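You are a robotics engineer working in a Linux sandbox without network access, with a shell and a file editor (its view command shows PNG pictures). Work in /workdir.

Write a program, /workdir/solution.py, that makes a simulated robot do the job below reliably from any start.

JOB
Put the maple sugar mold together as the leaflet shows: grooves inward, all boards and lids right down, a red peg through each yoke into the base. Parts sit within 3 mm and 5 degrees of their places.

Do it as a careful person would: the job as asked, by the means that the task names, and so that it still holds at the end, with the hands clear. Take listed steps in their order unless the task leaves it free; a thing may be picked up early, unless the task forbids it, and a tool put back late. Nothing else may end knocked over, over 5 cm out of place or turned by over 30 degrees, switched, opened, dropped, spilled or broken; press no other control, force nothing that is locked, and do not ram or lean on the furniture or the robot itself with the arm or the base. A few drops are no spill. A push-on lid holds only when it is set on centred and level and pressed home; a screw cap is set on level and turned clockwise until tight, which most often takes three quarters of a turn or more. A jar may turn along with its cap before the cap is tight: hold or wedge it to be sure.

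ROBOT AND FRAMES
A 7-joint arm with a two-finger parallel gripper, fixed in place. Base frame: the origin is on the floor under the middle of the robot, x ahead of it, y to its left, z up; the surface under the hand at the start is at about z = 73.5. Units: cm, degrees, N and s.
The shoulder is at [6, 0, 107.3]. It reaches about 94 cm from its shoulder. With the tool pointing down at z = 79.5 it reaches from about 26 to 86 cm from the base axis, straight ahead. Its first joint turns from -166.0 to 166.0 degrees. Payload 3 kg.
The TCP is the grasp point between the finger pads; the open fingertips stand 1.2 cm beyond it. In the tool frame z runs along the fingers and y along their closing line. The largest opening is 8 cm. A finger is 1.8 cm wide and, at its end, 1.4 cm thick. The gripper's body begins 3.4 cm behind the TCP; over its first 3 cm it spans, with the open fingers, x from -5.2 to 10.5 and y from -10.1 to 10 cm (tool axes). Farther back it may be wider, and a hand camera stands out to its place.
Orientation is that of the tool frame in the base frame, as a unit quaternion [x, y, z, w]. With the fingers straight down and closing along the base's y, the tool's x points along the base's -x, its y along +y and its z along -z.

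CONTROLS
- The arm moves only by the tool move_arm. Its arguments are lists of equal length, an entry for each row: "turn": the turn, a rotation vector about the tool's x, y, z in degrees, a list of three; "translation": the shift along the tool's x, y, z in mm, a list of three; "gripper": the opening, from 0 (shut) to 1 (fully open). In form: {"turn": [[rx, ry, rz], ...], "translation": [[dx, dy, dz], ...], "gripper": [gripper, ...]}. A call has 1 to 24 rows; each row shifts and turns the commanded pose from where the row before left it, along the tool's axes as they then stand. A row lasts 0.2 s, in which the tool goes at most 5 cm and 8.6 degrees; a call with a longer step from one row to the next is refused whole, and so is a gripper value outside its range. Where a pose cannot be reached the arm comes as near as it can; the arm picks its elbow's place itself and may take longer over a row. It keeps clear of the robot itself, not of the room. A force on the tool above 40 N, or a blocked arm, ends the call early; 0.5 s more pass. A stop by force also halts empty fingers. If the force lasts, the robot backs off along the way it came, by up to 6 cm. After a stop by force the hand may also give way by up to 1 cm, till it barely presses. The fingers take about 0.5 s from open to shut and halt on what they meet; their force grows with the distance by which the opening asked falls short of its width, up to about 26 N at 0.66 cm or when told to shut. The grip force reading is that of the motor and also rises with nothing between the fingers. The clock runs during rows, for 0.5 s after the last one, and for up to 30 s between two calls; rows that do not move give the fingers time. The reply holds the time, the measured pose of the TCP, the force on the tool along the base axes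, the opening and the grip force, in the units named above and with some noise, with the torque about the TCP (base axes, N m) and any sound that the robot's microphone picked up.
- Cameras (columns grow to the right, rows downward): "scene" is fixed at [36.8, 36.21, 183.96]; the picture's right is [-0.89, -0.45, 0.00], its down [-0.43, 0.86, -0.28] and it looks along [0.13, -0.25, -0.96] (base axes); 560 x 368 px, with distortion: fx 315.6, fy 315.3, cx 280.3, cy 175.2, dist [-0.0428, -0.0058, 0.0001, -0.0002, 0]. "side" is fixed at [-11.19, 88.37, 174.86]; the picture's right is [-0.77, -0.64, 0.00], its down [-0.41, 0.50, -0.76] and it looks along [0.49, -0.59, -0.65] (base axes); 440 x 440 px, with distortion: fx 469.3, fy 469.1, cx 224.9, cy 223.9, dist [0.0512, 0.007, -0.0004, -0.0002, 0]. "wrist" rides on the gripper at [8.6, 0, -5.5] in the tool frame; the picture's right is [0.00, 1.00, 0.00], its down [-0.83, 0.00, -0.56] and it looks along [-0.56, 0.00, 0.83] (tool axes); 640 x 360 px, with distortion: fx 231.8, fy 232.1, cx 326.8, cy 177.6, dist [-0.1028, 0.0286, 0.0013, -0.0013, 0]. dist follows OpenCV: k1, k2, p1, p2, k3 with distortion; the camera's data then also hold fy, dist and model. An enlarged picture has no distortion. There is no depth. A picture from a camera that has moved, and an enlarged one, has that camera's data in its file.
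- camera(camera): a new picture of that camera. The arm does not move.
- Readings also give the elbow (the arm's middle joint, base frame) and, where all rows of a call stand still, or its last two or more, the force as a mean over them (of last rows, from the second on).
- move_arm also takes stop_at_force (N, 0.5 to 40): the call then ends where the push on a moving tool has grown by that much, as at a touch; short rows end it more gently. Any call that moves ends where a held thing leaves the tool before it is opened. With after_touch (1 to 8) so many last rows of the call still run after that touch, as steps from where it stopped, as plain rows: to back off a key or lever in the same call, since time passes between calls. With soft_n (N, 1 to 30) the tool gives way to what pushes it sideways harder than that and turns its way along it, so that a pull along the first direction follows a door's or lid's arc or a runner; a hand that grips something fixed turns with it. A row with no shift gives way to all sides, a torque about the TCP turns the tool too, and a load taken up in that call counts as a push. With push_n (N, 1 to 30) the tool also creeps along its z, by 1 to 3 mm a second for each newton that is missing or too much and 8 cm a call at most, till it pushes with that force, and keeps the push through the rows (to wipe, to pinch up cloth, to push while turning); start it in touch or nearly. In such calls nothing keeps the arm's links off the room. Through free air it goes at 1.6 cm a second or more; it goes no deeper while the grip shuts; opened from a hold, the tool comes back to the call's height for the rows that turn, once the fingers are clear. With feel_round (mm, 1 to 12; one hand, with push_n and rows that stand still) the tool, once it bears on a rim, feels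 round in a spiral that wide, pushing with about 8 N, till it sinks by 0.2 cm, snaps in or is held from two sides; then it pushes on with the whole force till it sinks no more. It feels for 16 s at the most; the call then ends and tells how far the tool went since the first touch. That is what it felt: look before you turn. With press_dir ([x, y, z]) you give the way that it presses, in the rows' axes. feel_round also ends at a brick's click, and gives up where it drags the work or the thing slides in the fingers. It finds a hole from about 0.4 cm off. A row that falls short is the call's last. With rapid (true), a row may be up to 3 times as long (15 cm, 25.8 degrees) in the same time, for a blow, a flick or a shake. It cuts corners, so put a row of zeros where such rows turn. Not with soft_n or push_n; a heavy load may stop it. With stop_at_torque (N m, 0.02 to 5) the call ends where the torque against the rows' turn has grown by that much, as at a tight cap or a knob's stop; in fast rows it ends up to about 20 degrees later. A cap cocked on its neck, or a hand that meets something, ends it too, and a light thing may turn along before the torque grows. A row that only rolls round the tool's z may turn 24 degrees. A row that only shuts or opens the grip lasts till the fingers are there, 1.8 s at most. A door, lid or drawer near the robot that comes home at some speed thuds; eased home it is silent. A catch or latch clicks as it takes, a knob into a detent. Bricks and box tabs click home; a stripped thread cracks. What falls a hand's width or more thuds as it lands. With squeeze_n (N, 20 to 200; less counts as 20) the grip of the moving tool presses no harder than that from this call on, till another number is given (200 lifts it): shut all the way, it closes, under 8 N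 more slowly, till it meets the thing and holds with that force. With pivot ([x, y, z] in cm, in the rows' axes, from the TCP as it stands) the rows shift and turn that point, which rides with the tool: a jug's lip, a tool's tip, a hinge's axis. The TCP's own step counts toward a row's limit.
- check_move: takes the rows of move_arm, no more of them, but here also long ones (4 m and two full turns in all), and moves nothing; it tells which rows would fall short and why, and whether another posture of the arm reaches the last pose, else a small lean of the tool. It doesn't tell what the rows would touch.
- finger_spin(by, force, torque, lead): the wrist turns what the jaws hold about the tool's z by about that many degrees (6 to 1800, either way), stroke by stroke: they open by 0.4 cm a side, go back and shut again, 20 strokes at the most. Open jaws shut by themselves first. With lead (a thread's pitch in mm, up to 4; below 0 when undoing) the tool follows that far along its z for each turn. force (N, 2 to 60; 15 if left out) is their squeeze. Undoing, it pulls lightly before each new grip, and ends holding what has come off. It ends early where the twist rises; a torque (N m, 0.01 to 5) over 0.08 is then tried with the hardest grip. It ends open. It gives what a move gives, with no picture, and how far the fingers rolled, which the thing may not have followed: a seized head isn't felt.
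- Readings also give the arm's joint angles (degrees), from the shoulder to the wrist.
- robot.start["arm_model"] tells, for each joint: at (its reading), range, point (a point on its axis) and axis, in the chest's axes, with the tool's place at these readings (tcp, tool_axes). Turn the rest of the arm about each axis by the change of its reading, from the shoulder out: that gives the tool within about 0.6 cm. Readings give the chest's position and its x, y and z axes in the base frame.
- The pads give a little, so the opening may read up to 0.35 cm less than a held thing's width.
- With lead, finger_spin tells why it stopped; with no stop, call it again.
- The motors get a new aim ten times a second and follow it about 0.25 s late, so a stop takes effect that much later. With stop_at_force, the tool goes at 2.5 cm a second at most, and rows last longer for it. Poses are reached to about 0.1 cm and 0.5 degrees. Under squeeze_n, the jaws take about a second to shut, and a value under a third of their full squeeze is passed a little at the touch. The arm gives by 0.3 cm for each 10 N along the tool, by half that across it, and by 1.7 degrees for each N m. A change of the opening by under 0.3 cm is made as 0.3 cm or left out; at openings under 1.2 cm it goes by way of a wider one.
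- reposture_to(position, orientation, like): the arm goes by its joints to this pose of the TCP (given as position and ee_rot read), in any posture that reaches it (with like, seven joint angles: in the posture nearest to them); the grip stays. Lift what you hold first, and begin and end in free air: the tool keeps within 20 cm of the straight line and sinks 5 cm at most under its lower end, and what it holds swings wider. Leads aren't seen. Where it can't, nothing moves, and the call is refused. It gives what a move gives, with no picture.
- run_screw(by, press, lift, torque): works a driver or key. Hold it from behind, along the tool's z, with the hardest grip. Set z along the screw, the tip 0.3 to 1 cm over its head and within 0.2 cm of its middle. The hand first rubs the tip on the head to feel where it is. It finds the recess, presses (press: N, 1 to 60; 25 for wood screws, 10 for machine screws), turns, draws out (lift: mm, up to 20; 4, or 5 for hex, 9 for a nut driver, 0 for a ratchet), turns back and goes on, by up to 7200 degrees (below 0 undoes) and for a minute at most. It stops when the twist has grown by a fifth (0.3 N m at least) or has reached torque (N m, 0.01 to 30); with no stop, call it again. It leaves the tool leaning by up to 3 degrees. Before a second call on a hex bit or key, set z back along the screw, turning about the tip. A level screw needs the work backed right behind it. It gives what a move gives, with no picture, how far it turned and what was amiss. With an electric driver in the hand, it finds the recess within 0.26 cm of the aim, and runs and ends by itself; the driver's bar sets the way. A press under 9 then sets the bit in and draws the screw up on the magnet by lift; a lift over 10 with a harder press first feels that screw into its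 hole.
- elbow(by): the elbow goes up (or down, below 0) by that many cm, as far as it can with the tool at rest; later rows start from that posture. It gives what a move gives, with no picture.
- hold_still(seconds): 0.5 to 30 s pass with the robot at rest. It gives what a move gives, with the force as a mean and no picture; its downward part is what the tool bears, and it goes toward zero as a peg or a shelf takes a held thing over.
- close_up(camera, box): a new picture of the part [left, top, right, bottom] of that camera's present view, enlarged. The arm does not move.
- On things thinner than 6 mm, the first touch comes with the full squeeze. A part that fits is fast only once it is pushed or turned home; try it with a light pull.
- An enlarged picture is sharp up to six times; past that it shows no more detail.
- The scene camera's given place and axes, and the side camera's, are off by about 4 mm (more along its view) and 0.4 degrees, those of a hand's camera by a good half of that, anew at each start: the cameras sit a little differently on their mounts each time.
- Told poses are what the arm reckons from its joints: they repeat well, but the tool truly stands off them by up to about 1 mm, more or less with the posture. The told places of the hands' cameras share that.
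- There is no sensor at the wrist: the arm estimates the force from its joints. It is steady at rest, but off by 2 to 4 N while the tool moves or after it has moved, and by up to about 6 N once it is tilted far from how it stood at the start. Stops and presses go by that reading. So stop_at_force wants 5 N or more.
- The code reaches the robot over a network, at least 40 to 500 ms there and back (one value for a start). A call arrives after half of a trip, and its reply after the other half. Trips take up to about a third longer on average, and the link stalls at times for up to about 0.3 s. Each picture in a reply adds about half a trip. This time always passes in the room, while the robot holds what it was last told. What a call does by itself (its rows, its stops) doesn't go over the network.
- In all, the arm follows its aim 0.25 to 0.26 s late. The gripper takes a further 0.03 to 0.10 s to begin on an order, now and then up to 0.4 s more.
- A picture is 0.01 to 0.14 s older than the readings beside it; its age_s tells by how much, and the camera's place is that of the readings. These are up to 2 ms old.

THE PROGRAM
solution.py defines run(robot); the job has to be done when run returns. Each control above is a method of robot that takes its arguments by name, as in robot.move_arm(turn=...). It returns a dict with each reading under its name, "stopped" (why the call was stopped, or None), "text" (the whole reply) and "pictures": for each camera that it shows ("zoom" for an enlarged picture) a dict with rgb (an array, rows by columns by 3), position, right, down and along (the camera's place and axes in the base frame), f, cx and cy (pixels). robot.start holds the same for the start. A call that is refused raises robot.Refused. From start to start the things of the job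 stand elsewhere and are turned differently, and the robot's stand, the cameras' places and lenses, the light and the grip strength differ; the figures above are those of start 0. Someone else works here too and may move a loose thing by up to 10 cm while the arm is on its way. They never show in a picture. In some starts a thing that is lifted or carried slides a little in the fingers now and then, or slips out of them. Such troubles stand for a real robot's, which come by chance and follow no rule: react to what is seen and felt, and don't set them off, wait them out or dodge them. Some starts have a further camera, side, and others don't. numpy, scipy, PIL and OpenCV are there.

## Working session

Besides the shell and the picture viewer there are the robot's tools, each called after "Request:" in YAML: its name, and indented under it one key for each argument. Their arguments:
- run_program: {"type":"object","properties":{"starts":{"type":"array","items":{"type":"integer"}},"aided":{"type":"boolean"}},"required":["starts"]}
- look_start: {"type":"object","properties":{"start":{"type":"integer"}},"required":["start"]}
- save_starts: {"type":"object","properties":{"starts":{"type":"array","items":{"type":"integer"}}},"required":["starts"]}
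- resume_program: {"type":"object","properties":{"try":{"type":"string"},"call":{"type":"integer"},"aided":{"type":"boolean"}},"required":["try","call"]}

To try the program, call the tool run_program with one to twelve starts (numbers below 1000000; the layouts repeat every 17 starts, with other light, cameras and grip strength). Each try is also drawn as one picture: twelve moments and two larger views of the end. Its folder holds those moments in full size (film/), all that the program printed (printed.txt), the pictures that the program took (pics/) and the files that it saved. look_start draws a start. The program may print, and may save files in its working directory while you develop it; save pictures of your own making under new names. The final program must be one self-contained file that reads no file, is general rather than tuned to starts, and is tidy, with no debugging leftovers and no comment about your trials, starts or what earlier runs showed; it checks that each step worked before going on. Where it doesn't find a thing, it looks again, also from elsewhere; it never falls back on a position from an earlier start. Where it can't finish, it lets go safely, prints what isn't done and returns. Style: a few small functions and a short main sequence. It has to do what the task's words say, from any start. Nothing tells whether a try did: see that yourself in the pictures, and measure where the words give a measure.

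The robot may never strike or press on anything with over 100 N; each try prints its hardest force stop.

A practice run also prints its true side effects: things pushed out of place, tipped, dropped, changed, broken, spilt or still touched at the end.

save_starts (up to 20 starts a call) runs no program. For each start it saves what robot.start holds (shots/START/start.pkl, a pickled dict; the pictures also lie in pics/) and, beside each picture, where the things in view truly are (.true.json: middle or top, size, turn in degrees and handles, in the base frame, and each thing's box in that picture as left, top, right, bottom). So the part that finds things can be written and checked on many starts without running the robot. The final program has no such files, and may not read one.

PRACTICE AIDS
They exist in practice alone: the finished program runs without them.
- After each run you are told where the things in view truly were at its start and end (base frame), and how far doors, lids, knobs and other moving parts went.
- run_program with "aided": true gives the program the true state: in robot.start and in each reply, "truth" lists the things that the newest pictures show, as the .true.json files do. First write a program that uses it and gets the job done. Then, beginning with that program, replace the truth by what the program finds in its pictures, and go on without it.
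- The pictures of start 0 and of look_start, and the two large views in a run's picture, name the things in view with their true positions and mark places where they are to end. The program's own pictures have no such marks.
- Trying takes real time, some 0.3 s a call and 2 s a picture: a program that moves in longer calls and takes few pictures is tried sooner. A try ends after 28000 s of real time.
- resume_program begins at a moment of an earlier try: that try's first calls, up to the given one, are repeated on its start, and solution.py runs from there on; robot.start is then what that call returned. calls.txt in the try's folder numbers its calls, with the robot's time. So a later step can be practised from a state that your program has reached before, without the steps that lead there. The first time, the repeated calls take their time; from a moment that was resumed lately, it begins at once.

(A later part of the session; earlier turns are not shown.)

View /workdir/tmp/a.png

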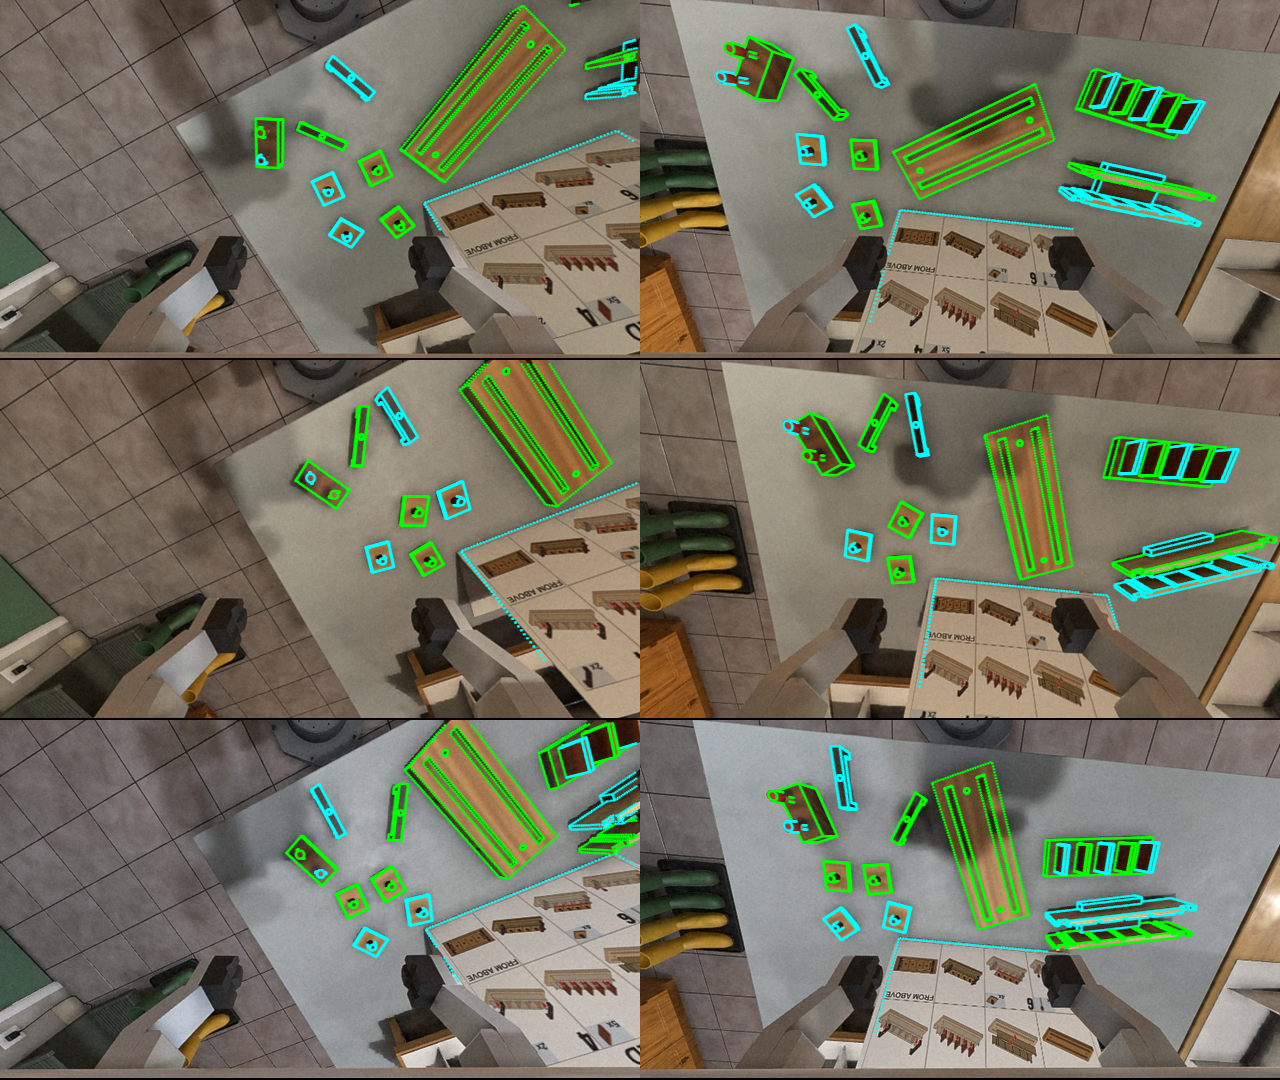

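```bash
cd /workdir && ls -la . src tmp | head -100 && wc -l src/*.py && cat src/p1_geometry.py src/p2_shapes.py
```

```text
.:
total 72
drwxr-xr-x  8 agent agent  4096 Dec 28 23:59 .
drwxr-xr-x 22 root  root   4096 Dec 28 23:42 ..
drwxr-xr-x  2 agent agent  4096 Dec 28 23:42 pics
drwxr-xr-x 21 agent agent  4096 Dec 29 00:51 runs
drwxr-xr-x 25 agent agent  4096 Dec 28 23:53 shots
-rw-r--r--  1 agent agent 40660 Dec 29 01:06 solution.py
drwxr-xr-x  2 agent agent  4096 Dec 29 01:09 src
drwxr-xr-x  3 agent agent  4096 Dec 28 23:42 start0
drwxr-xr-x  3 agent agent  4096 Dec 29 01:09 tmp

src:
total 76
drwxr-xr-x 2 agent agent  4096 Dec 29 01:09 .
drwxr-xr-x 8 agent agent  4096 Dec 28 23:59 ..
-rw-r--r-- 1 agent agent  1856 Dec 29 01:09 p1_geometry.py
-rw-r--r-- 1 agent agent  6267 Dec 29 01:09 p2_shapes.py
-rw-r--r-- 1 agent agent  4842 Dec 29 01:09 p3_parts.py
-rw-r--r-- 1 agent agent  7749 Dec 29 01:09 p4_vision.py
-rw-r--r-- 1 agent agent  8379 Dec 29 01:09 p5_search.py
-rw-r--r-- 1 agent agent  5421 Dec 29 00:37 p6_arm.py
-rw-r--r-- 1 agent agent 15014 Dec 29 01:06 p7_job.py
-rw-r--r-- 1 agent agent  2975 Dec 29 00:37 p9_main.py

tmp:
total 15072
drwxr-xr-x 3 agent agent    4096 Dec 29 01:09 .
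drwxr-xr-x 8 agent agent    4096 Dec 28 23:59 ..
-rw-r--r-- 1 agent agent 2410463 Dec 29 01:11 a.png
-rw-r--r-- 1 agent agent   20156 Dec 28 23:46 all.txt
-rw-r--r-- 1 agent agent  910283 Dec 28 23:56 b.png
-rw-r--r-- 1 agent agent     105 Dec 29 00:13 build.sh
-rw-r--r-- 1 agent agent 2936106 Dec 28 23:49 c.png
-rw-r--r-- 1 agent agent    2456 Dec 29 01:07 col.py
-rw-r--r-- 1 agent agent    2610 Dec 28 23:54 common.py
-rw-r--r-- 1 agent agent 1860030 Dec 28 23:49 d.png
-rw-r--r-- 1 agent agent    1109 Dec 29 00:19 dbg1.py
-rw-r--r-- 1 agent agent     918 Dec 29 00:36 dbg2.py
-rw-r--r-- 1 agent agent     316 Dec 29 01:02 dbg3.py
-rw-r--r-- 1 agent agent     835 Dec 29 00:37 debug_head.py
-rw-r--r-- 1 agent agent    1240 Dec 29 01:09 dev.py
-rw-r--r-- 1 agent agent  562714 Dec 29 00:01 f1.png
-rw-r--r-- 1 agent agent  590923 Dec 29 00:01 f10.png
-rw-r--r-- 1 agent agent  368022 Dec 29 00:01 f5.png
-rw-r--r-- 1 agent agent     282 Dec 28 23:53 io_.py
-rw-r--r-- 1 agent agent     644 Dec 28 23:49 mont.py
-rw-r--r-- 1 agent agent   40660 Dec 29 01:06 old_solution.py
-rw-r--r-- 1 agent agent     483 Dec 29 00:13 ov.py
-rw-r--r-- 1 agent agent    2608 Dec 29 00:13 parts_param.py
-rw-r--r-- 1 agent agent     801 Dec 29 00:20 planall.py
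-rw-r--r-- 1 agent agent     925 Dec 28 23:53 rect.py
-rw-r--r-- 1 agent agent    1169 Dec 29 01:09 s1.py
-rw-r--r-- 1 agent agent 1856291 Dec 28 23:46 sc0.png
-rw-r--r-- 1 agent agent 2061496 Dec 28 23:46 sc1.png
-rw-r--r-- 1 agent agent 1684721 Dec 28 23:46 sc2.png
drwxr-xr-x 2 agent agent    4096 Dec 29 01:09 src_v1
-rw-r--r-- 1 agent agent     461 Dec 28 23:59 t1.py
-rw-r--r-- 1 agent agent    1804 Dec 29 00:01 t2.py
-rw-r--r-- 1 agent agent     366 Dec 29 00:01 t3.py
-rw-r--r-- 1 agent agent    1671 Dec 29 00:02 t4.py
-rw-r--r-- 1 agent agent     700 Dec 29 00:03 t5.py
-rw-r--r-- 1 agent agent     897 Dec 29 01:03 t6.py
-rw-r--r-- 1 agent agent     994 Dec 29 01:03 t7.py
-rw-r--r-- 1 agent agent     401 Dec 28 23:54 truth.py
   72 src/p1_geometry.py
  122 src/p2_shapes.py
   99 src/p3_parts.py
  147 src/p4_vision.py
  145 src/p5_search.py
  116 src/p6_arm.py
  265 src/p7_job.py
   62 src/p9_main.py
 1028 total
"""Assemble the maple sugar mold: side boards, cross boards, yokes, pegs, lids.

Parts are located by fitting edge models of them to pictures of the wrist camera.
Lengths are in cm, angles in degrees, and a pose is a 4 x 4 matrix.
"""
import functools
import itertools

import cv2
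import numpy as np
from numpy.linalg import inv, norm
from scipy import ndimage
from scipy.linalg import eigvalsh
from scipy.optimize import least_squares
from scipy.spatial.transform import Rotation
from scipy.special import expit

UP = np.array([0.0, 0.0, 1.0])


# ---------------------------------------------------------------- poses

def frame(rotation, place):
    pose = np.eye(4)
    pose[:3, :3], pose[:3, 3] = rotation, place
    return pose


def shift(x=0.0, y=0.0, z=0.0):
    return frame(np.eye(3), (x, y, z))


def turn(x=0.0, y=0.0, z=0.0):
    return frame(Rotation.from_rotvec((x, y, z), degrees=True).as_matrix(), 0)


def turns(vectors):
    """The poses that turn by each of these rotation vectors."""
    poses = np.tile(np.eye(4), (*vectors.shape[:-1], 1, 1))
    poses[..., :3, :3] = Rotation.from_rotvec(vectors.reshape(-1, 3), degrees=True).as_matrix().reshape(*vectors.shape, 3)
    return poses


def step(six):
    """The pose that shifts by six[:3] and turns by the rotation vector six[3:]."""
    return shift(*six[:3]) @ turn(*six[3:])


def six_of(pose):
    return np.r_[pose[:3, 3], Rotation.from_matrix(pose[:3, :3]).as_rotvec(degrees=True)]


def apply(pose, points):
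    return np.asarray(points) @ pose[:3, :3].T + pose[:3, 3]


def unit(vectors):
    return vectors / (norm(vectors, axis=-1, keepdims=True) + 1e-12)


def dot(a, b):
    return np.sum(a * b, axis=-1)


def heading(vector):
    return np.degrees(np.arctan2(vector[1], vector[0]))


def wrap(angle, period=360):
    return (angle + period / 2) % period - period / 2


# ---------------------------------------------------------------- shapes

YELLOW, ORANGE, RUST, BROWN, DARK, RED, PAPER = range(7)


def box(x, y, z):
    """A box from three ranges; a single number stands for a centred width."""
    return np.array([(-r / 2, r / 2) if np.isscalar(r) else sorted(r) for r in (x, y, z)], float).T


def gaps(middles, width, length):
    """The ranges that are left of a centred length when slots of this width are cut at the middles."""
    ends = [-length / 2, *[m + side * width / 2 for m in middles for side in (-1, 1)], length / 2]
    return list(zip(ends[::2], ends[1::2]))


def box_edges(boxes, bevel, spacing):
    """Samples on the edges of a union of boxes: point, tangent, two face normals, radius."""
    cuts = [np.unique(boxes[:, :, axis].round(4)) for axis in range(3)]
    cells = np.stack(np.meshgrid(*[(c[1:] + c[:-1]) / 2 for c in cuts], indexing="ij"), -1)[..., None, :]
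    solid = np.pad(((cells > boxes[:, 0]) & (cells < boxes[:, 1])).all(-1).any(-1), 1)
    for a, b, c in ((0, 1, 2), (1, 2, 0), (2, 0, 1)):
        grid, (tangent, u, v) = solid.transpose(a, b, c), np.eye(3)[[a, b, c]]
        for i, j, k in np.ndindex(len(cuts[a]) - 1, len(cuts[b]), len(cuts[c])):
            four = grid[i + 1, j:j + 2, k:k + 2]
            if four.sum() % 2:
                convex = four.sum() == 1
                su, sv = (1 - 2 * np.argwhere(four == convex)[0]) * (1 if convex else -1)
                low, high = cuts[a][i:i + 2]
                count = int((high - low) / spacing + 0.6)
                for t in low + (high - low) * (np.arange(count) + 0.5) / max(count, 1):
                    yield t * tangent + cuts[b][j] * u + cuts[c][k] * v, tangent, su * u, sv * v, bevel * convex


class Shape:
    """A solid of boxes and upright rods (x, y, z0, z1, radius), with samples along its edges."""

    def __init__(self, boxes, rods, edges):
        self.boxes, self.rods, self.edges = np.reshape(boxes, (-1, 2, 3)), np.reshape(rods, (-1, 5)), edges
        self.points, self.tangents, self.face_a, self.face_b, self.radii, self.colours = map(np.array, zip(*edges))
        self.middle = (self.points.min(0) + self.points.max(0)) / 2

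    def __add__(self, other):
        return Shape(np.r_[self.boxes, other.boxes], np.r_[self.rods, other.rods], self.edges + other.edges)

    def placed(self, pose):
        """This shape after a shift and quarter turns about the vertical."""
        rods = [(*apply(pose, (x, y, z0)), z1 + pose[2, 3], radius) for x, y, z0, z1, radius in self.rods]
        edges = [(apply(pose, e[0]), *(pose[:3, :3] @ v for v in e[1:4]), *e[4:]) for e in self.edges]
        return Shape(np.sort(apply(pose, self.boxes), axis=1), rods, edges)

    def outline(self, eye):
        """The edge samples as they show from eye, and beside each a point just outside the solid."""
        sight = unit(eye - self.points)
        graze, middle = unit(np.cross(self.tangents, sight)), self.face_a + self.face_b
        graze *= np.where(dot(graze, middle) < 0, -1, 1)[:, None]
        crease = dot(sight, self.face_a) * dot(sight, self.face_b) > 0
        outward = np.where(crease[:, None], unit(middle), graze)
        points = self.points + self.radii[:, None] * (outward - middle)
        return points, points + (0.05 + 0.3 * self.radii * norm(middle, axis=1))[:, None] * outward

    def holds(self, points, margin):
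        """Which points lie in the solid or within margin of it."""
        spread = points[:, None]
        inside = ((spread > self.boxes[:, 0] - margin) & (spread < self.boxes[:, 1] + margin)).all(2).any(1)
        for x, y, z0, z1, radius in self.rods:
            inside |= (norm(points[:, :2] - (x, y), axis=1) < radius + margin) \
                & (abs(points[:, 2] - (z0 + z1) / 2) < (z1 - z0) / 2 + 0.2 + margin)
        return inside

    def hides(self, points, eye):
        """Which points cannot be seen from eye through this solid."""
        ray = eye - points + 1e-9
        ends = (self.boxes[None] - points[:, None, None]) / ray[:, None, None]
        enter, leave = ends.min(2).max(2), ends.max(2).min(2)
        hidden = ((np.maximum(enter, 0) < leave) & (leave < 1)).any(1)
        for x, y, z0, z1, radius in self.rods:
            span = np.clip(np.sort(((z0, z1) - points[:, 2:]) / ray[:, 2:]), 0, 1)
            offset = points[:, :2] - (x, y)
            nearest = np.clip(-dot(offset, ray[:, :2]) / dot(ray[:, :2], ray[:, :2]), *span.T)
            hidden |= (span[:, 0] < span[:, 1]) & (norm(offset + nearest[:, None] * ray[:, :2], axis=1) < radius)
        return hidden

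    def blocks(self):
        """The corners of each box, and of a box around each rod."""
        boxes = [*self.boxes, *[box((x - r, x + r), (y - r, y + r), (z0, z1)) for x, y, z0, z1, r in self.rods]]
        return np.array([list(itertools.product(*b.T)) for b in boxes])


def block(colour, *boxes, bevel=0.0, spacing=0.35):
    return Shape(boxes, [], [(*edge, colour) for edge in box_edges(np.array(boxes), bevel, spacing)])


def rod(colour, z0, z1, radius):
    edges = [(z * UP, side * UP, 0 * UP, 0 * UP, radius, colour) for z in np.arange(z0 + 0.1, z1, 0.2) for side in (1, -1)]
    return Shape([], [(0, 0, z0, z1, radius)], edges)


def ring(colour, x, z, radius):
    """The rim of a hole or of a rod's end."""
    spokes = [turn(z=angle)[:3, 0] for angle in range(0, 360, 18)]
    return Shape([], [], [((x, 0, z) + radius * out, np.cross(UP, out), UP, out, 0, colour) for out in spokes])


def collides(solids, others, margin):
    """Whether any of the solids comes within margin of one of the others; each is a shape and a pose."""
    for shape, pose in solids:
        points = apply(pose, shape.points)
        low, high = points.min(0) - margin - 1, points.max(0) + margin + 1
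        for other, place in others:
            theirs = apply(place, other.points)
            if (theirs.max(0) > low).all() and (theirs.min(0) < high).all() and (
                    other.holds(apply(inv(place), points), margin).any()
                    or shape.holds(apply(inv(pose), theirs), margin).any()):
                return True
    return False


def lowest(solids):
    return min(apply(pose, shape.blocks())[..., 2].min() for shape, pose in solids)
```

```bash
cd /workdir && cat src/p3_parts.py src/p4_vision.py
```

```text
# ---------------------------------------------------------------- the parts

TABLE = 73.5
GROOVES = (-10.4, -5.2, 0.0, 5.2, 10.4)
RACK_SLOTS = (-8.4, -4.2, 0.0, 4.2, 8.4)
STILL, ACROSS, DOWN = np.eye(4), turn(z=90), turn(y=180)
HALF_TURN = [STILL, turn(z=180)]


class Kind:
    """A sort of thing.

    count: how many there are; seats: the kinds and poses of the parts that it holds;
    stance: how it stands; same: turns that leave it as it is;
    width, grip_z: where the fingers take it; entry: how deep it goes into its seat; foot: a corner of its foot.
    """

    def __init__(self, name, shape, count=1, seats=(), stance=STILL, same=HALF_TURN,
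                 width=0.0, grip_z=0.0, entry=0.0, foot=(0, 0)):
        self.name, self.shape, self.count, self.seats, self.stance, self.same = name, shape, count, seats, stance, same
        self.width, self.grip_z, self.entry, self.foot = width, grip_z, entry, foot

    @functools.cache
    def filled(self, seats):
        """Its shape with parts in these seats."""
        return sum((self.seats[s][0].shape.placed(self.seats[s][1]) for s in seats), self.shape)


SIDE = Kind("side board", block(
    YELLOW, box(28, (-0.65, 0.25), (0, 4.8)), box(23, (-0.65, 0.25), (0, 5.6)),
    *[box(x, (-0.65, 0.25), (0, 5.6)) for x in gaps((0,), 26.62, 28)],
    *[box(x, 1.3, (0, 5.6)) for x in gaps(GROOVES, 0.94, 23)]),
    count=2, same=[STILL], width=1.3, grip_z=4.7, entry=0.8, foot=(14, 0))
CROSS = Kind("cross board", block(RUST, box(5.6, 0.8, (0, 4.8)), bevel=0.14, spacing=0.15),
             count=5, width=0.8, grip_z=3.7, entry=4.8, foot=(2.8, 0))
YOKE = Kind("yoke", block(DARK, box(10, 1.6, (1.8, 3.2)), *[box(x, 1.6, (0, 3.2)) for x in gaps((0,), 7.9, 10)],
                          spacing=0.2) + ring(DARK, 0, 3.2, 0.47),
            count=2, width=1.6, grip_z=3.4, entry=2.6, foot=(3.9, 0))
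PEG = Kind("peg", rod(YELLOW, 0.3, 6.4, 0.4) + rod(RED, 6.4, 8.3, 0.9) + ring(RED, 0, 8.6, 0.7),
           count=2, same=[turn(z=a) for a in range(0, 360, 30)], width=1.8, grip_z=7.9, entry=6.5)
LID = Kind("lid", block(ORANGE, box(6.2, 5, (0.8, 1.5)), box(4.76, 4.16, (0, 0.8)), bevel=0.12, spacing=0.2)
           + rod(DARK, 1.5, 3.4, 0.9) + ring(DARK, 0, 3.6, 0.7),
           count=4, width=1.8, grip_z=3.0, entry=0.8, foot=(2.4, 2.1))
PARTS = (SIDE, CROSS, YOKE, PEG, LID)

BASE = Kind("base", block(
    ORANGE, box(31.2, 11.6, (0, 1.6)), *[box(31.2, y, (0, 2.4)) for y in gaps((-3.15, 3.15), 1.45, 11.6)],
    *[box(x, 11.6, (0, 2.4)) for x in gaps((0,), 28.17, 31.2)], spacing=0.5)
    + ring(ORANGE, -12.4, 2.4, 0.46) + ring(ORANGE, 12.4, 2.4, 0.46),
    seats=[(SIDE, side @ shift(0, -3.15, 1.6)) for side in HALF_TURN]
    + [(CROSS, shift(x, 0, 2.4) @ ACROSS) for x in GROOVES]
    + [(YOKE, shift(x, 0, 4.6) @ ACROSS) for x in (-12.4, 12.4)]
    + [(PEG, shift(x, 0, 1.3)) for x in (-12.4, 12.4)]
    + [(LID, shift(x, 0, 6.4) @ ACROSS) for x in (-7.8, -2.6, 2.6, 7.8)])
SIDE_RACK = Kind("side board rack", block(
    BROWN, box(13, 9.6, (0, 0.6)), *[box(13, y, (0, 1.95)) for y in gaps((-2.7, 2.7), 1.45, 9.6)]),
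    seats=[(SIDE, side @ shift(0, -2.7, 0.6)) for side in HALF_TURN])
CROSS_RACK = Kind("cross board rack", block(
    BROWN, box(7.4, 21, (0, 0.6)), *[box(7.4, y, (0, 1.8)) for y in gaps(RACK_SLOTS, 0.96, 21)],
    *[box(x, 21, (0, 1.8)) for x in gaps((0,), 5.8, 7.4)]),
    seats=[(CROSS, shift(0, y, 0.6)) for y in RACK_SLOTS])
PEG_BLOCK = Kind("peg block", block(BROWN, box(9.4, 4.3, (0, 4.7)), spacing=0.25),
                 seats=[(PEG, shift(x, 0, 0.6)) for x in (-2.45, 2.45)])
LEAFLET = Kind("leaflet", block(PAPER, box((-0.2, 0), 42, (0, 30)), spacing=0.7), stance=turn(y=40))
FIXTURES = (SIDE_RACK, CROSS_RACK, PEG_BLOCK, LEAFLET)

BODY = block(DARK, box(6.4, 20.2, (-10.5, -3.5)), box((-5.2, 0), 5, (-10.5, -4)), box((6, 10.5), 6, (-10.5, -4.3)),
             box(10, 10, (-28, -9)), spacing=1)
FINGER = block(DARK, box(1.9, (0.06, 1.5), (-1.0, 1.15)), box(2.2, (0.6, 2.2), (-2.2, -0.7)), box(2.4, (1, 2.9), (-3.6, -2)))


def hand_at(tool, opening):
    return [(BODY, tool)] + [(FINGER, tool @ side @ shift(y=opening / 2)) for side in HALF_TURN]


class Thing:
    """Something on the table, with the parts that sit in its seats."""

    def __init__(self, kind, pose, seats=()):
        self.kind, self.pose = kind, pose
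        self.parts = {seat: Thing(kind.seats[seat][0], pose @ kind.seats[seat][1]) for seat in seats}

    @property
    def whole(self):
        return self.kind.filled(tuple(sorted(self.parts)))

    @property
    def middle(self):
        return apply(self.pose, self.kind.shape.middle)

    def members(self):
        return [self, *self.parts.values()]

    def move_to(self, pose):
        motion = pose @ inv(self.pose)
        for member in self.members():
            member.pose = motion @ member.pose


# ---------------------------------------------------------------- fitting shapes to pictures

MOUNT = shift(8.565, 0, -5.513) @ turn(y=-34.24) @ turn(z=90)
LIGHT_AND_HUES = np.array([[1, 1, 1], [6, -6, 0], [0, 5, -5]], np.float32) / 3
RANDOM = np.random.default_rng(0)


class View:
    """An enlarged, undistorted picture from the wrist, with the poses of the tool and of the camera."""

    def __init__(self, picture, mount):
        told = frame(np.c_[picture["right"], picture["down"], picture["along"]], picture["position"])
        self.tool = step(six_of(told)) @ inv(MOUNT)
        self.camera, self.hand = self.tool @ mount, []
        self.f, self.centre = picture["f"], np.array([picture["cx"], picture["cy"]])
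        self.rgb = picture["rgb"].astype(np.float32)
        self.tones = np.log(cv2.GaussianBlur(self.rgb, (0, 0), 0.7) + 14) @ LIGHT_AND_HUES.T

    def pixels(self, points):
        seen = apply(inv(self.camera), points)
        return self.centre + self.f * seen[..., :2] / np.maximum(seen[..., 2:], 0.1)

    def covers(self, pixels, margin=3):
        return ((pixels > margin) & (pixels < np.array(self.rgb.shape[1::-1]) - 1 - margin)).all(-1)

    def sample(self, pixels):
        return cv2.remap(self.tones, pixels.astype(np.float32), None, cv2.INTER_LINEAR,
                         borderMode=cv2.BORDER_REPLICATE)


def visible_edges(view, shape, pose, others):
    """The points and tangents, in the base frame, of those edge samples that the view can show."""
    eye = view.camera[:3, 3]
    points, probes = (apply(pose, p) for p in shape.outline(apply(inv(pose), eye)))
    keep = np.flatnonzero(view.covers(view.pixels(points)))
    for other, place in [(shape, pose), *view.hand, *others]:
        local = inv(place)
        keep = keep[~other.hides(apply(local, probes[keep]), apply(local, eye))]
    return points[keep], shape.tangents[keep] @ pose[:3, :3].T


def edge_profiles(view, points, tangents, pivot, reach):
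    """Edge strength across each sample, and how a small step of the pivot frame moves the sample."""
    pixels = view.pixels(points)
    along = unit(view.pixels(points + 0.01 * tangents) - pixels)
    across = along[:, ::-1] * (1, -1)
    moves = [(view.pixels(apply(pivot @ step(d) @ inv(pivot), points)) - pixels) / 1e-3 for d in 1e-3 * np.eye(6)]
    line = pixels[:, None] + np.arange(-reach - 1, reach + 2)[:, None] * across[:, None]
    tones = np.mean([view.sample(line + k * along[:, None]) for k in (-3, -1.5, 0, 1.5, 3)], 0)
    return norm(tones[:, 2:] - tones[:, :-2], axis=2), dot(np.array(moves), across).T


def best_step(strength, motion, sigma):
    """Annealed random search for the step that lays the most samples on edges."""
    reach = strength.shape[1] // 2
    merit = strength ** 2 / (strength ** 2 + 0.15 ** 2)
    best, spread = np.zeros((1, 6)), 1.0
    blur = max(1.0, np.median(norm(motion * sigma, axis=1)) / 4)
    for _ in range(5):
        wide = ndimage.gaussian_filter1d(ndimage.maximum_filter1d(merit, int(blur) | 1), max(blur / 2, 0.6))
        tries = np.r_[best, best[RANDOM.integers(len(best), size=900)] + RANDOM.normal(size=(900, 6)) * sigma * spread]
        column = np.clip(np.rint(tries @ motion.T).astype(int) + reach, 0, 2 * reach)
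        score = wide[np.arange(len(wide)), column].mean(1) - 0.004 * ((tries / sigma) ** 2).sum(1)
        best, spread, blur = tries[np.argsort(-score)[:12]], spread * 0.5, max(1.0, blur * 0.55)
    return best[0]


def edge_peaks(strength):
    """For each column of the profiles: the place of its peak, if it is one, and the peak's merit."""
    left, mid, right = strength[:, :-2], strength[:, 1:-1], strength[:, 2:]
    peak = (mid > left) & (mid >= right)
    places = np.arange(mid.shape[1]) - mid.shape[1] // 2 + (right - left) / (2 * np.maximum(2 * mid - left - right, 1e-6))
    return np.where(peak, places, 99), peak * mid ** 2 / (mid ** 2 + 0.12 ** 2)


class Fit:
    """The pose of a shape in some views, sought within about sigma (a step of the pivot frame) of a guess.

    support is the share of its edges that the pictures bear out, in the direction where that is least.
    """

    def __init__(self, views, shape, guess, sigma, others=(), pivot=None):
        self.views, self.guess, self.pivot = views, guess, guess if pivot is None else pivot
        self.pose, self.moved, self.information = guess, np.zeros(6), np.zeros((6, 6))
        self.support = self.share = 0.0
        sigma = np.array(sigma, float)
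        for window in (None, 2.5, 1.5, 1.0):
            seen = [(view, *visible_edges(view, shape, self.pose, others)) for view in views]
            self.count = sum(len(points) for _, points, _ in seen)
            if self.count < 12:
                return
            strength, motion = self.profiles(seen, 6)
            if window:
                change = self.polish(strength, motion, sigma, window)
            else:
                reach = int(np.clip(3 * np.percentile(norm(motion * sigma, axis=1), 90), 6, 90))
                change = best_step(*self.profiles(seen, reach, 1 + self.count // 500), sigma)
            self.moved = six_of(step(self.moved) @ step(change))
            self.pose = self.pivot @ step(self.moved) @ inv(self.pivot) @ guess

    def profiles(self, seen, reach, thin=1):
        each = [edge_profiles(view, points[::thin], tangents[::thin], self.pivot @ step(self.moved), reach)
                for view, points, tangents in seen if len(points)]
        return map(np.concatenate, zip(*each))

    def polish(self, strength, motion, sigma, window):
        """Robust least squares on the nearest edge peaks."""
        places, merit = edge_peaks(strength)
        change, rows = np.zeros(6), np.arange(len(places))
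        for _ in range(6):
            miss = places - (motion @ change)[:, None]
            weights = merit * np.exp(-0.5 * (miss / window) ** 2)
            pick = weights.argmax(1)
            weighted = motion.T * weights[rows, pick] / 1.5 ** 2
            self.information = weighted @ motion
            change = change + np.linalg.solve(self.information + np.diag(sigma ** -2.0),
                                              weighted @ miss[rows, pick] - (self.moved + change) / sigma ** 2)
        matched, ways = (merit * (abs(miss) < 1.5)).max(1) > 0.4, unit(motion[:, :3])
        self.share, spare = matched.mean(), 6 * np.eye(3)
        self.support = eigvalsh(ways[matched].T @ ways[matched] + self.share * spare, ways.T @ ways + spare)[0]
        return change

    def steadied(self, sigma):
        """The pose blended with a guess that is good to sigma, unless the picture contradicts it."""
        noise = inv(self.information + 1e-3 * np.eye(6)) + np.diag([0.01, 0.01, 0.01, 0.04, 0.04, 0.04]) ** 2
        prior = np.diag(np.square(sigma))
        weighted = np.linalg.solve(noise + prior, self.moved)
        if self.moved @ weighted > 20:
            return self.pose
        return self.pivot @ step(prior @ weighted) @ inv(self.pivot) @ self.guess


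def calibrated_mount(fits):
    """The camera's seat on the hand that makes all these fits of one flat-lying thing agree."""
    arm_noise = 0.03 ** 2 * np.eye(6)
    weights = [np.linalg.cholesky(inv(inv(f.information) / 4 + arm_noise)).T for f in fits]
    seen = [inv(f.views[0].camera) @ f.pose for f in fits]
    lying = shift(*fits[0].pose[:2, 3], TABLE) @ turn(z=heading(fits[0].pose[:, 0]))

    def misfit(x):
        errors = [w @ six_of(inv(lying @ step(x[6:])) @ f.views[0].tool @ MOUNT @ step(x[:6]) @ s)
                  for w, f, s in zip(weights, fits, seen)]
        return np.concatenate([*errors, x / ([0.25] * 6 + [5, 5, 0.07, 0.06, 0.06, 5])])

    return MOUNT @ step(least_squares(misfit, np.zeros(12)).x[:6])
```

```bash
cd /workdir && cat src/p5_search.py src/p6_arm.py
```

```text
# ---------------------------------------------------------------- searching pictures for a shape

# Against the table top: the ranges of hue (from red toward yellow), of saturation and of lightness.
COLOUR_RANGES = {
    YELLOW: ((53, 72), (0.14, 0.9), (-1.5, 2)), ORANGE: ((42, 56), (0.2, 0.8), (-1.2, 2)),
    RUST: ((18, 42), (0.42, 1.4), (-2.2, 2)), BROWN: ((22, 52), (0.14, 0.58), (-2.4, -0.2)),
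    DARK: ((-20, 42), (0.05, 0.36), (-3, -0.25)), RED: ((-8, 17), (0.45, 2), (-2, 2)),
    PAPER: ((5, 60), (0.035, 0.2), (-0.5, 2))}
ON_TABLE = np.array([1, 1, 0.1, 0.05, 0.05, 5.0])
TUMBLED = np.array([1, 1, 1, 8, 8, 8.0])


def light_and_tint(view):
    red, green, blue = np.log(cv2.GaussianBlur(view.rgb, (0, 0), 1.0) + 6).transpose(2, 0, 1)
    return (red + green + blue) / 3, red - green + 1j * (green - blue)


def table_grid(spacing):
    """Points on the table's level all over the arm's field of work."""
    points = np.mgrid[0:105:spacing, -95:95:spacing, TABLE:TABLE + 0.5].reshape(3, -1).T
    return points[abs(norm(points[:, :2], axis=1) - 68) < 40]


def lookup(image, pixels):
    """The image's values at the nearest pixels; those beyond its border get the border's."""
    columns, rows = np.moveaxis(np.clip(pixels + 0.5, 0, np.array(image.shape[1::-1]) - 1).astype(np.int32), -1, 0)
    return image[rows, columns]


def table_tint(views):
    """The commonest tint straight ahead of the robot."""
    points = table_grid(0.7)
    points = points[(abs(norm(points[:, :2], axis=1) - 63) < 17) & (abs(heading(points.T) + 8) < 30)]
    tints = np.concatenate([lookup(light_and_tint(v)[1], v.pixels(points)[v.covers(v.pixels(points))]) for v in views])
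    tries = RANDOM.choice(tints, 300)
    commonest = tries[(abs(tries[:, None] - tints) < 0.02).sum(1).argmax()]
    return tints[abs(tints - commonest) < 0.04].mean()


def silhouette(view, shape, pose):
    mask = np.zeros(view.rgb.shape[:2], np.uint8)
    for corners in apply(pose, shape.blocks()):
        if apply(inv(view.camera), corners)[:, 2].min() > 1:
            cv2.fillConvexPoly(mask, cv2.convexHull(np.rint(view.pixels(corners)).astype(np.int32)), 1)
    return cv2.dilate(mask, np.ones((3, 3))) > 0


def evidence(view, tint, known):
    """For each pixel, what speaks for each colour and for edges of each direction, leaving out known things."""
    light, tints = light_and_tint(view)
    hue, saturation = np.angle(tints - tint, deg=True), abs(tints - tint)
    light -= np.percentile(light[saturation <= np.percentile(saturation, 15)], 70)
    colours = np.ones((*light.shape, len(COLOUR_RANGES)), np.float32)
    for colour, ranges in COLOUR_RANGES.items():
        for value, (low, high), soft in zip((hue, saturation, light), ranges, (2, 0.015, 0.06)):
            colours[..., colour] *= expit((value - low) / soft) * expit((high - value) / soft)
    dy, dx = np.gradient(view.tones, axis=(0, 1))
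    edges = np.dstack([dot(dx, dx), 2 * dot(dx, dy), dot(dy, dy)])
    maps = np.dstack([colours - 0.5, edges / (edges[..., :1] + edges[..., 2:] + 0.06 ** 2)])
    for shape, pose in known:
        maps[silhouette(view, shape, pose), np.bincount(shape.colours).argmax()] = 0
        traced = np.zeros(light.shape, np.uint8)
        for pixel in view.pixels(visible_edges(view, shape, pose, [])[0]):
            cv2.circle(traced, np.rint(pixel).astype(int).tolist(), 2, 1, -1)
        maps[traced > 0, -3:] = 0
    for shape, pose in view.hand:
        maps[silhouette(view, shape, pose)] = 0
    maps = ndimage.gaussian_filter(maps, (1.5, 1.5, 0))
    maps[[0, -1]] = maps[:, [0, -1]] = 0
    return maps


class Search:
    """Finds a shape by its colours and edges in several views."""

    def __init__(self, views, tint, shape, known):
        self.views, self.shape, self.known = views, shape, known
        self.maps = [evidence(view, tint, known) for view in views]
        outward = shape.face_a + shape.face_b
        on_rod = ~outward.any(1)
        spokes = unit(RANDOM.normal(size=outward.shape) * (1, 1, 0)) * (shape.radii[:, None] + 0.7)
        outside = shape.points + np.where(on_rod[:, None], spokes, 0.6 * outward)
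        free = RANDOM.permutation(np.flatnonzero(~shape.holds(outside, 0.3)))
        pick = free[np.argsort(np.arange(len(free)) % 7, kind="stable")][:96]
        self.colours = shape.colours[pick]
        self.probes = np.float32([(shape.points - 0.22 * outward)[pick], outside[pick], shape.points[pick],
                                  (shape.points + 0.2 * shape.tangents)[pick]])

    def score(self, poses, count=96):
        """High where the shape's colours fill its outline and end there, at edges."""
        total, probes, colours = 0, self.probes[:, :count], self.colours[:count]
        for view, maps in zip(self.views, self.maps):
            local = np.float32(inv(view.camera) @ poses)
            seen = local[:, :3, :3] @ probes.reshape(-1, 3).T + local[:, :3, 3:]
            x, y = (view.f * seen[:, i] / np.maximum(seen[:, 2], 0.1) + view.centre[i] for i in (0, 1))
            cells = (np.clip(y + 0.5, 0, maps.shape[0] - 1).astype(np.int32) * maps.shape[1]
                     + np.clip(x + 0.5, 0, maps.shape[1] - 1).astype(np.int32)) * maps.shape[2]
            (inside, outside, edge, _), x, y = (np.split(a, 4, axis=1) for a in (cells, x, y))
            nx, ny, flat = y[3] - y[2], x[2] - x[3], maps.ravel()
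            edge = edge + len(COLOUR_RANGES)
            across = (flat[edge] * nx * nx + flat[edge + 1] * nx * ny + flat[edge + 2] * ny * ny) / (nx * nx + ny * ny + 1e-6)
            total = total + (flat[inside + colours] - 0.6 * flat[outside + colours] + across).mean(1)
        return total

    def seeds(self, stances):
        """Poses in these stances, turned every way, wherever the shape's colours show."""
        places = table_grid(0.8) + UP * min(3, self.shape.middle[2])
        shown = sum(lookup(maps[..., np.unique(self.colours)].max(2), view.pixels(places))
                    for view, maps in zip(self.views, self.maps))
        places = places[np.argsort(-shown)[:np.clip((shown > 0.25).sum(), 200, 4000)]]
        count = 30000
        poses = turns(RANDOM.uniform(0, 360, (count, 1)) * UP) @ np.array(stances)[RANDOM.integers(len(stances), size=count)]
        poses[:, :2, 3] += (RANDOM.choice(places, count) - poses[:, :3, :3] @ self.shape.middle)[:, :2]
        poses[:, 2, 3] += TABLE
        return poses

    def candidates(self, stances, sigma):
        """The best poses after a random climb from the best seeds, the best first."""
        poses = self.seeds(stances)
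        poses = poses[np.argsort(-np.concatenate([self.score(part, 24) for part in np.split(poses, 10)]))[:1500]]
        corners = np.c_[self.shape.blocks().reshape(-1, 3), np.ones(8 * len(self.shape.blocks()))]
        for keep, size in ((200, 1.0), (120, 0.8), (80, 0.6), (60, 0.45), (50, 0.3), (40, 0.2), (40, 0.15)):
            poses = poses[np.argsort(-self.score(poses))[:keep]]
            noise = RANDOM.normal(size=(keep, 30, 6)) * sigma * size * (np.arange(30) > 0)[:, None]
            tries = turns(noise[..., 3:]) @ poses[:, None]
            tries[..., :3, 3] += (poses[:, None] - tries)[..., :3, :] @ np.r_[self.shape.middle, 1] + noise[..., :3]
            tries[..., 2, 3] += np.maximum(0, TABLE - 0.15 - (tries[..., 2, :] @ corners.T).min(-1))
            poses = tries[np.arange(keep), self.score(tries.reshape(-1, 4, 4)).reshape(keep, 30).argmax(1)]
        chosen = []
        for pose in poses[np.argsort(-self.score(poses))]:
            if all(norm((pose - other)[:3] @ corners.T, axis=0).mean() > 1.5 for other in chosen):
                chosen.append(pose)
        return chosen[:6]

    def judge(self, pose, sigma):
        """The pose fitted to the edges, and how well edges and colours bear it out."""
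        fit = Fit(self.views, self.shape, pose, sigma * 0.35, self.known, shift(*apply(pose, self.shape.middle)))
        inside = apply(fit.pose, self.probes[0])
        shown = np.concatenate([lookup(maps, view.pixels(inside))[np.arange(len(inside)), self.colours]
                                for view, maps in zip(self.views, self.maps)])
        colour = 0.5 + 0.5 * shown.sum() / (abs(shown).sum() + 3)
        overlap = max([shape.holds(apply(inv(place), inside), -0.1).mean() for shape, place in self.known], default=0)
        return fit, colour, overlap


# ---------------------------------------------------------------- the arm

SHOULDER = np.array([6.0, 0.0, 107.3])


class Trouble(Exception):
    """A step did not work; what follows has to look afresh."""


def azimuth(place):
    return heading(place[:3] - SHOULDER)


def spin_and_lean(tool):
    """The hand's turn about the vertical, counted from the arm's direction, and its lean as a rotation vector."""
    lean = Rotation.align_vectors(tool[None, :3, 2], -UP[None])[0].as_rotvec(degrees=True)
    spin = heading(-(turn(*-lean) @ tool)[:, 0]) - azimuth(tool[:, 3])
    return wrap(spin - 45) + 45, lean


def spare_reach(tool):
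    """How much farther the wrist could go from the shoulder."""
    wrist = apply(tool, (0, 0, -20.7)) - SHOULDER
    return 71.9 - np.hypot(wrist @ tool[:3, 2], norm(np.cross(wrist, tool[:3, 2])) - 8.8)


def reachable(tool):
    return spare_reach(tool) > 0.6 and abs(spin_and_lean(tool)[0] - 45) < 147


def raised(pose, height):
    return shift(z=height) @ pose


class Arm:
    def __init__(self, robot):
        self.robot, self.mount, self.skew, self.gripper = robot, MOUNT, np.eye(4), 1.0
        self.read(robot.start)

    def read(self, reply):
        self.reply, self.opening = reply, reply["grip_width"]
        self.told = frame(Rotation.from_quat(reply["ee_rot"]).as_matrix(), reply["position"])

    @property
    def pose(self):
        return self.told @ self.skew

    def follow(self, poses, rest=0, **options):
        """Go through these poses, a row each. True if nothing stopped the arm."""
        rows = [six_of(inv(a) @ b) for a, b in zip([self.pose, *poses], poses)] + [np.zeros(6)] * rest
        for first in range(0, len(rows), 24):
            part = np.array(rows[first:first + 24])
            self.read(self.robot.move_arm(turn=part[:, 3:].tolist(), translation=(10 * part[:, :3]).tolist(),
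                                          gripper=[self.gripper] * len(part), **options))
            if self.reply["stopped"]:
                LOG('STOP', self.reply["stopped"][:46], self.reply["wrist_force"], self.reply['position'], self.reply['clock'])
                return False
        return True

    def move(self, goal, stride=2.0, rest=0, **options):
        """A straight move with rows of at most stride."""
        way = six_of(inv(self.pose) @ goal)
        count = int(max(norm(way[:3]) / stride, norm(way[3:]) / min(7, 4 * stride))) + 1
        return self.follow([self.pose @ step(way * (i + 1) / count) for i in range(count)], rest, **options)

    def route(self, goal, level):
        """Poses that rise to level, cross over without winding the wrist past its stop, and sink to goal."""
        ends = [np.r_[p[:3, 3], spin_and_lean(p)[0], spin_and_lean(p)[1]] for p in (self.pose, goal)]
        corners = [ends[0], *[np.r_[e[:2], max(e[2], level), e[3:]] for e in ends], ends[1]]
        poses = []
        for a, b in zip(corners, corners[1:]):
            swing = abs(b[3] - a[3] + azimuth(b) - azimuth(a)) + norm(b[4:] - a[4:])
            for share in np.linspace(0, 1, int(np.ceil(max(norm(b[:3] - a[:3]) / 3, swing / 6.5) * 1.2)) + 1)[1:]:
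                at = a + (b - a) * (share + np.sin(np.pi * share / 2) ** 2) / 2
                poses.append(shift(*at[:3]) @ turn(*at[4:]) @ turn(z=at[3] + azimuth(at)) @ DOWN)
        return poses

    def travel(self, poses):
        if not self.follow(poses, rest=1):
            raise Trouble("the arm was stopped on its way")
        if poses and norm(self.pose[:3, 3] - poses[-1][:3, 3]) > 1:
            raise Trouble("the arm fell short")

    def settle(self, goal, marks, tolerance):
        """Nudge the sticking joints until the marks (points in the tool frame) lie under or over their goals."""
        for _ in range(9):
            errors = apply(goal, marks) - apply(self.pose, marks)
            if norm(errors[:, :2], axis=1).max() < tolerance and abs(errors[:, 2].mean()) < 0.1:
                break
            twist = six_of(goal @ inv(self.pose))[3:]
            twist = np.where(abs(twist) > 0.17, twist, 0)
            middle = apply(self.pose, marks.mean(0))
            gain = 1.0 if norm(errors.mean(0)) > 0.15 else 0.6
            self.move(shift(*middle + gain * errors.mean(0)) @ turn(*gain * twist) @ shift(*-middle) @ self.pose)
        LOG('settle', _, (errors[:, :2] * 10).round(1).tolist())

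    def set_opening(self, opening):
        self.gripper = float(np.clip(opening / 8, 0, 1))
        self.follow([], rest=3)

    def look(self, points=None):
        """A picture from the wrist, enlarged around these points."""
        self.read(self.robot.hold_still(seconds=0.5))
        low, high = np.array([0, 0]), np.array([640, 360])
        if points is not None:
            seen = apply(inv(self.pose @ self.mount), points)
            pixels = np.clip((327, 178) + 232 * seen[:, :2] / np.maximum(seen[:, 2:], 0.1), low, high)
            half = np.array([16, 9]) * np.clip(max((np.ptp(pixels, axis=0) / 2 + 10) / (16, 9)), 5, 20)
            middle = np.clip((pixels.min(0) + pixels.max(0)) / 2, low + half, high - half)
            low, high = middle - half, middle + half
        reply = self.robot.close_up(camera="wrist", box=[int(v) for v in (*low, *high)])
        view = View(reply["pictures"]["zoom"], self.mount); view.truth = reply.get('truth')
        self.skew = frame((inv(self.told) @ view.tool)[:3, :3], 0)
        return view
```

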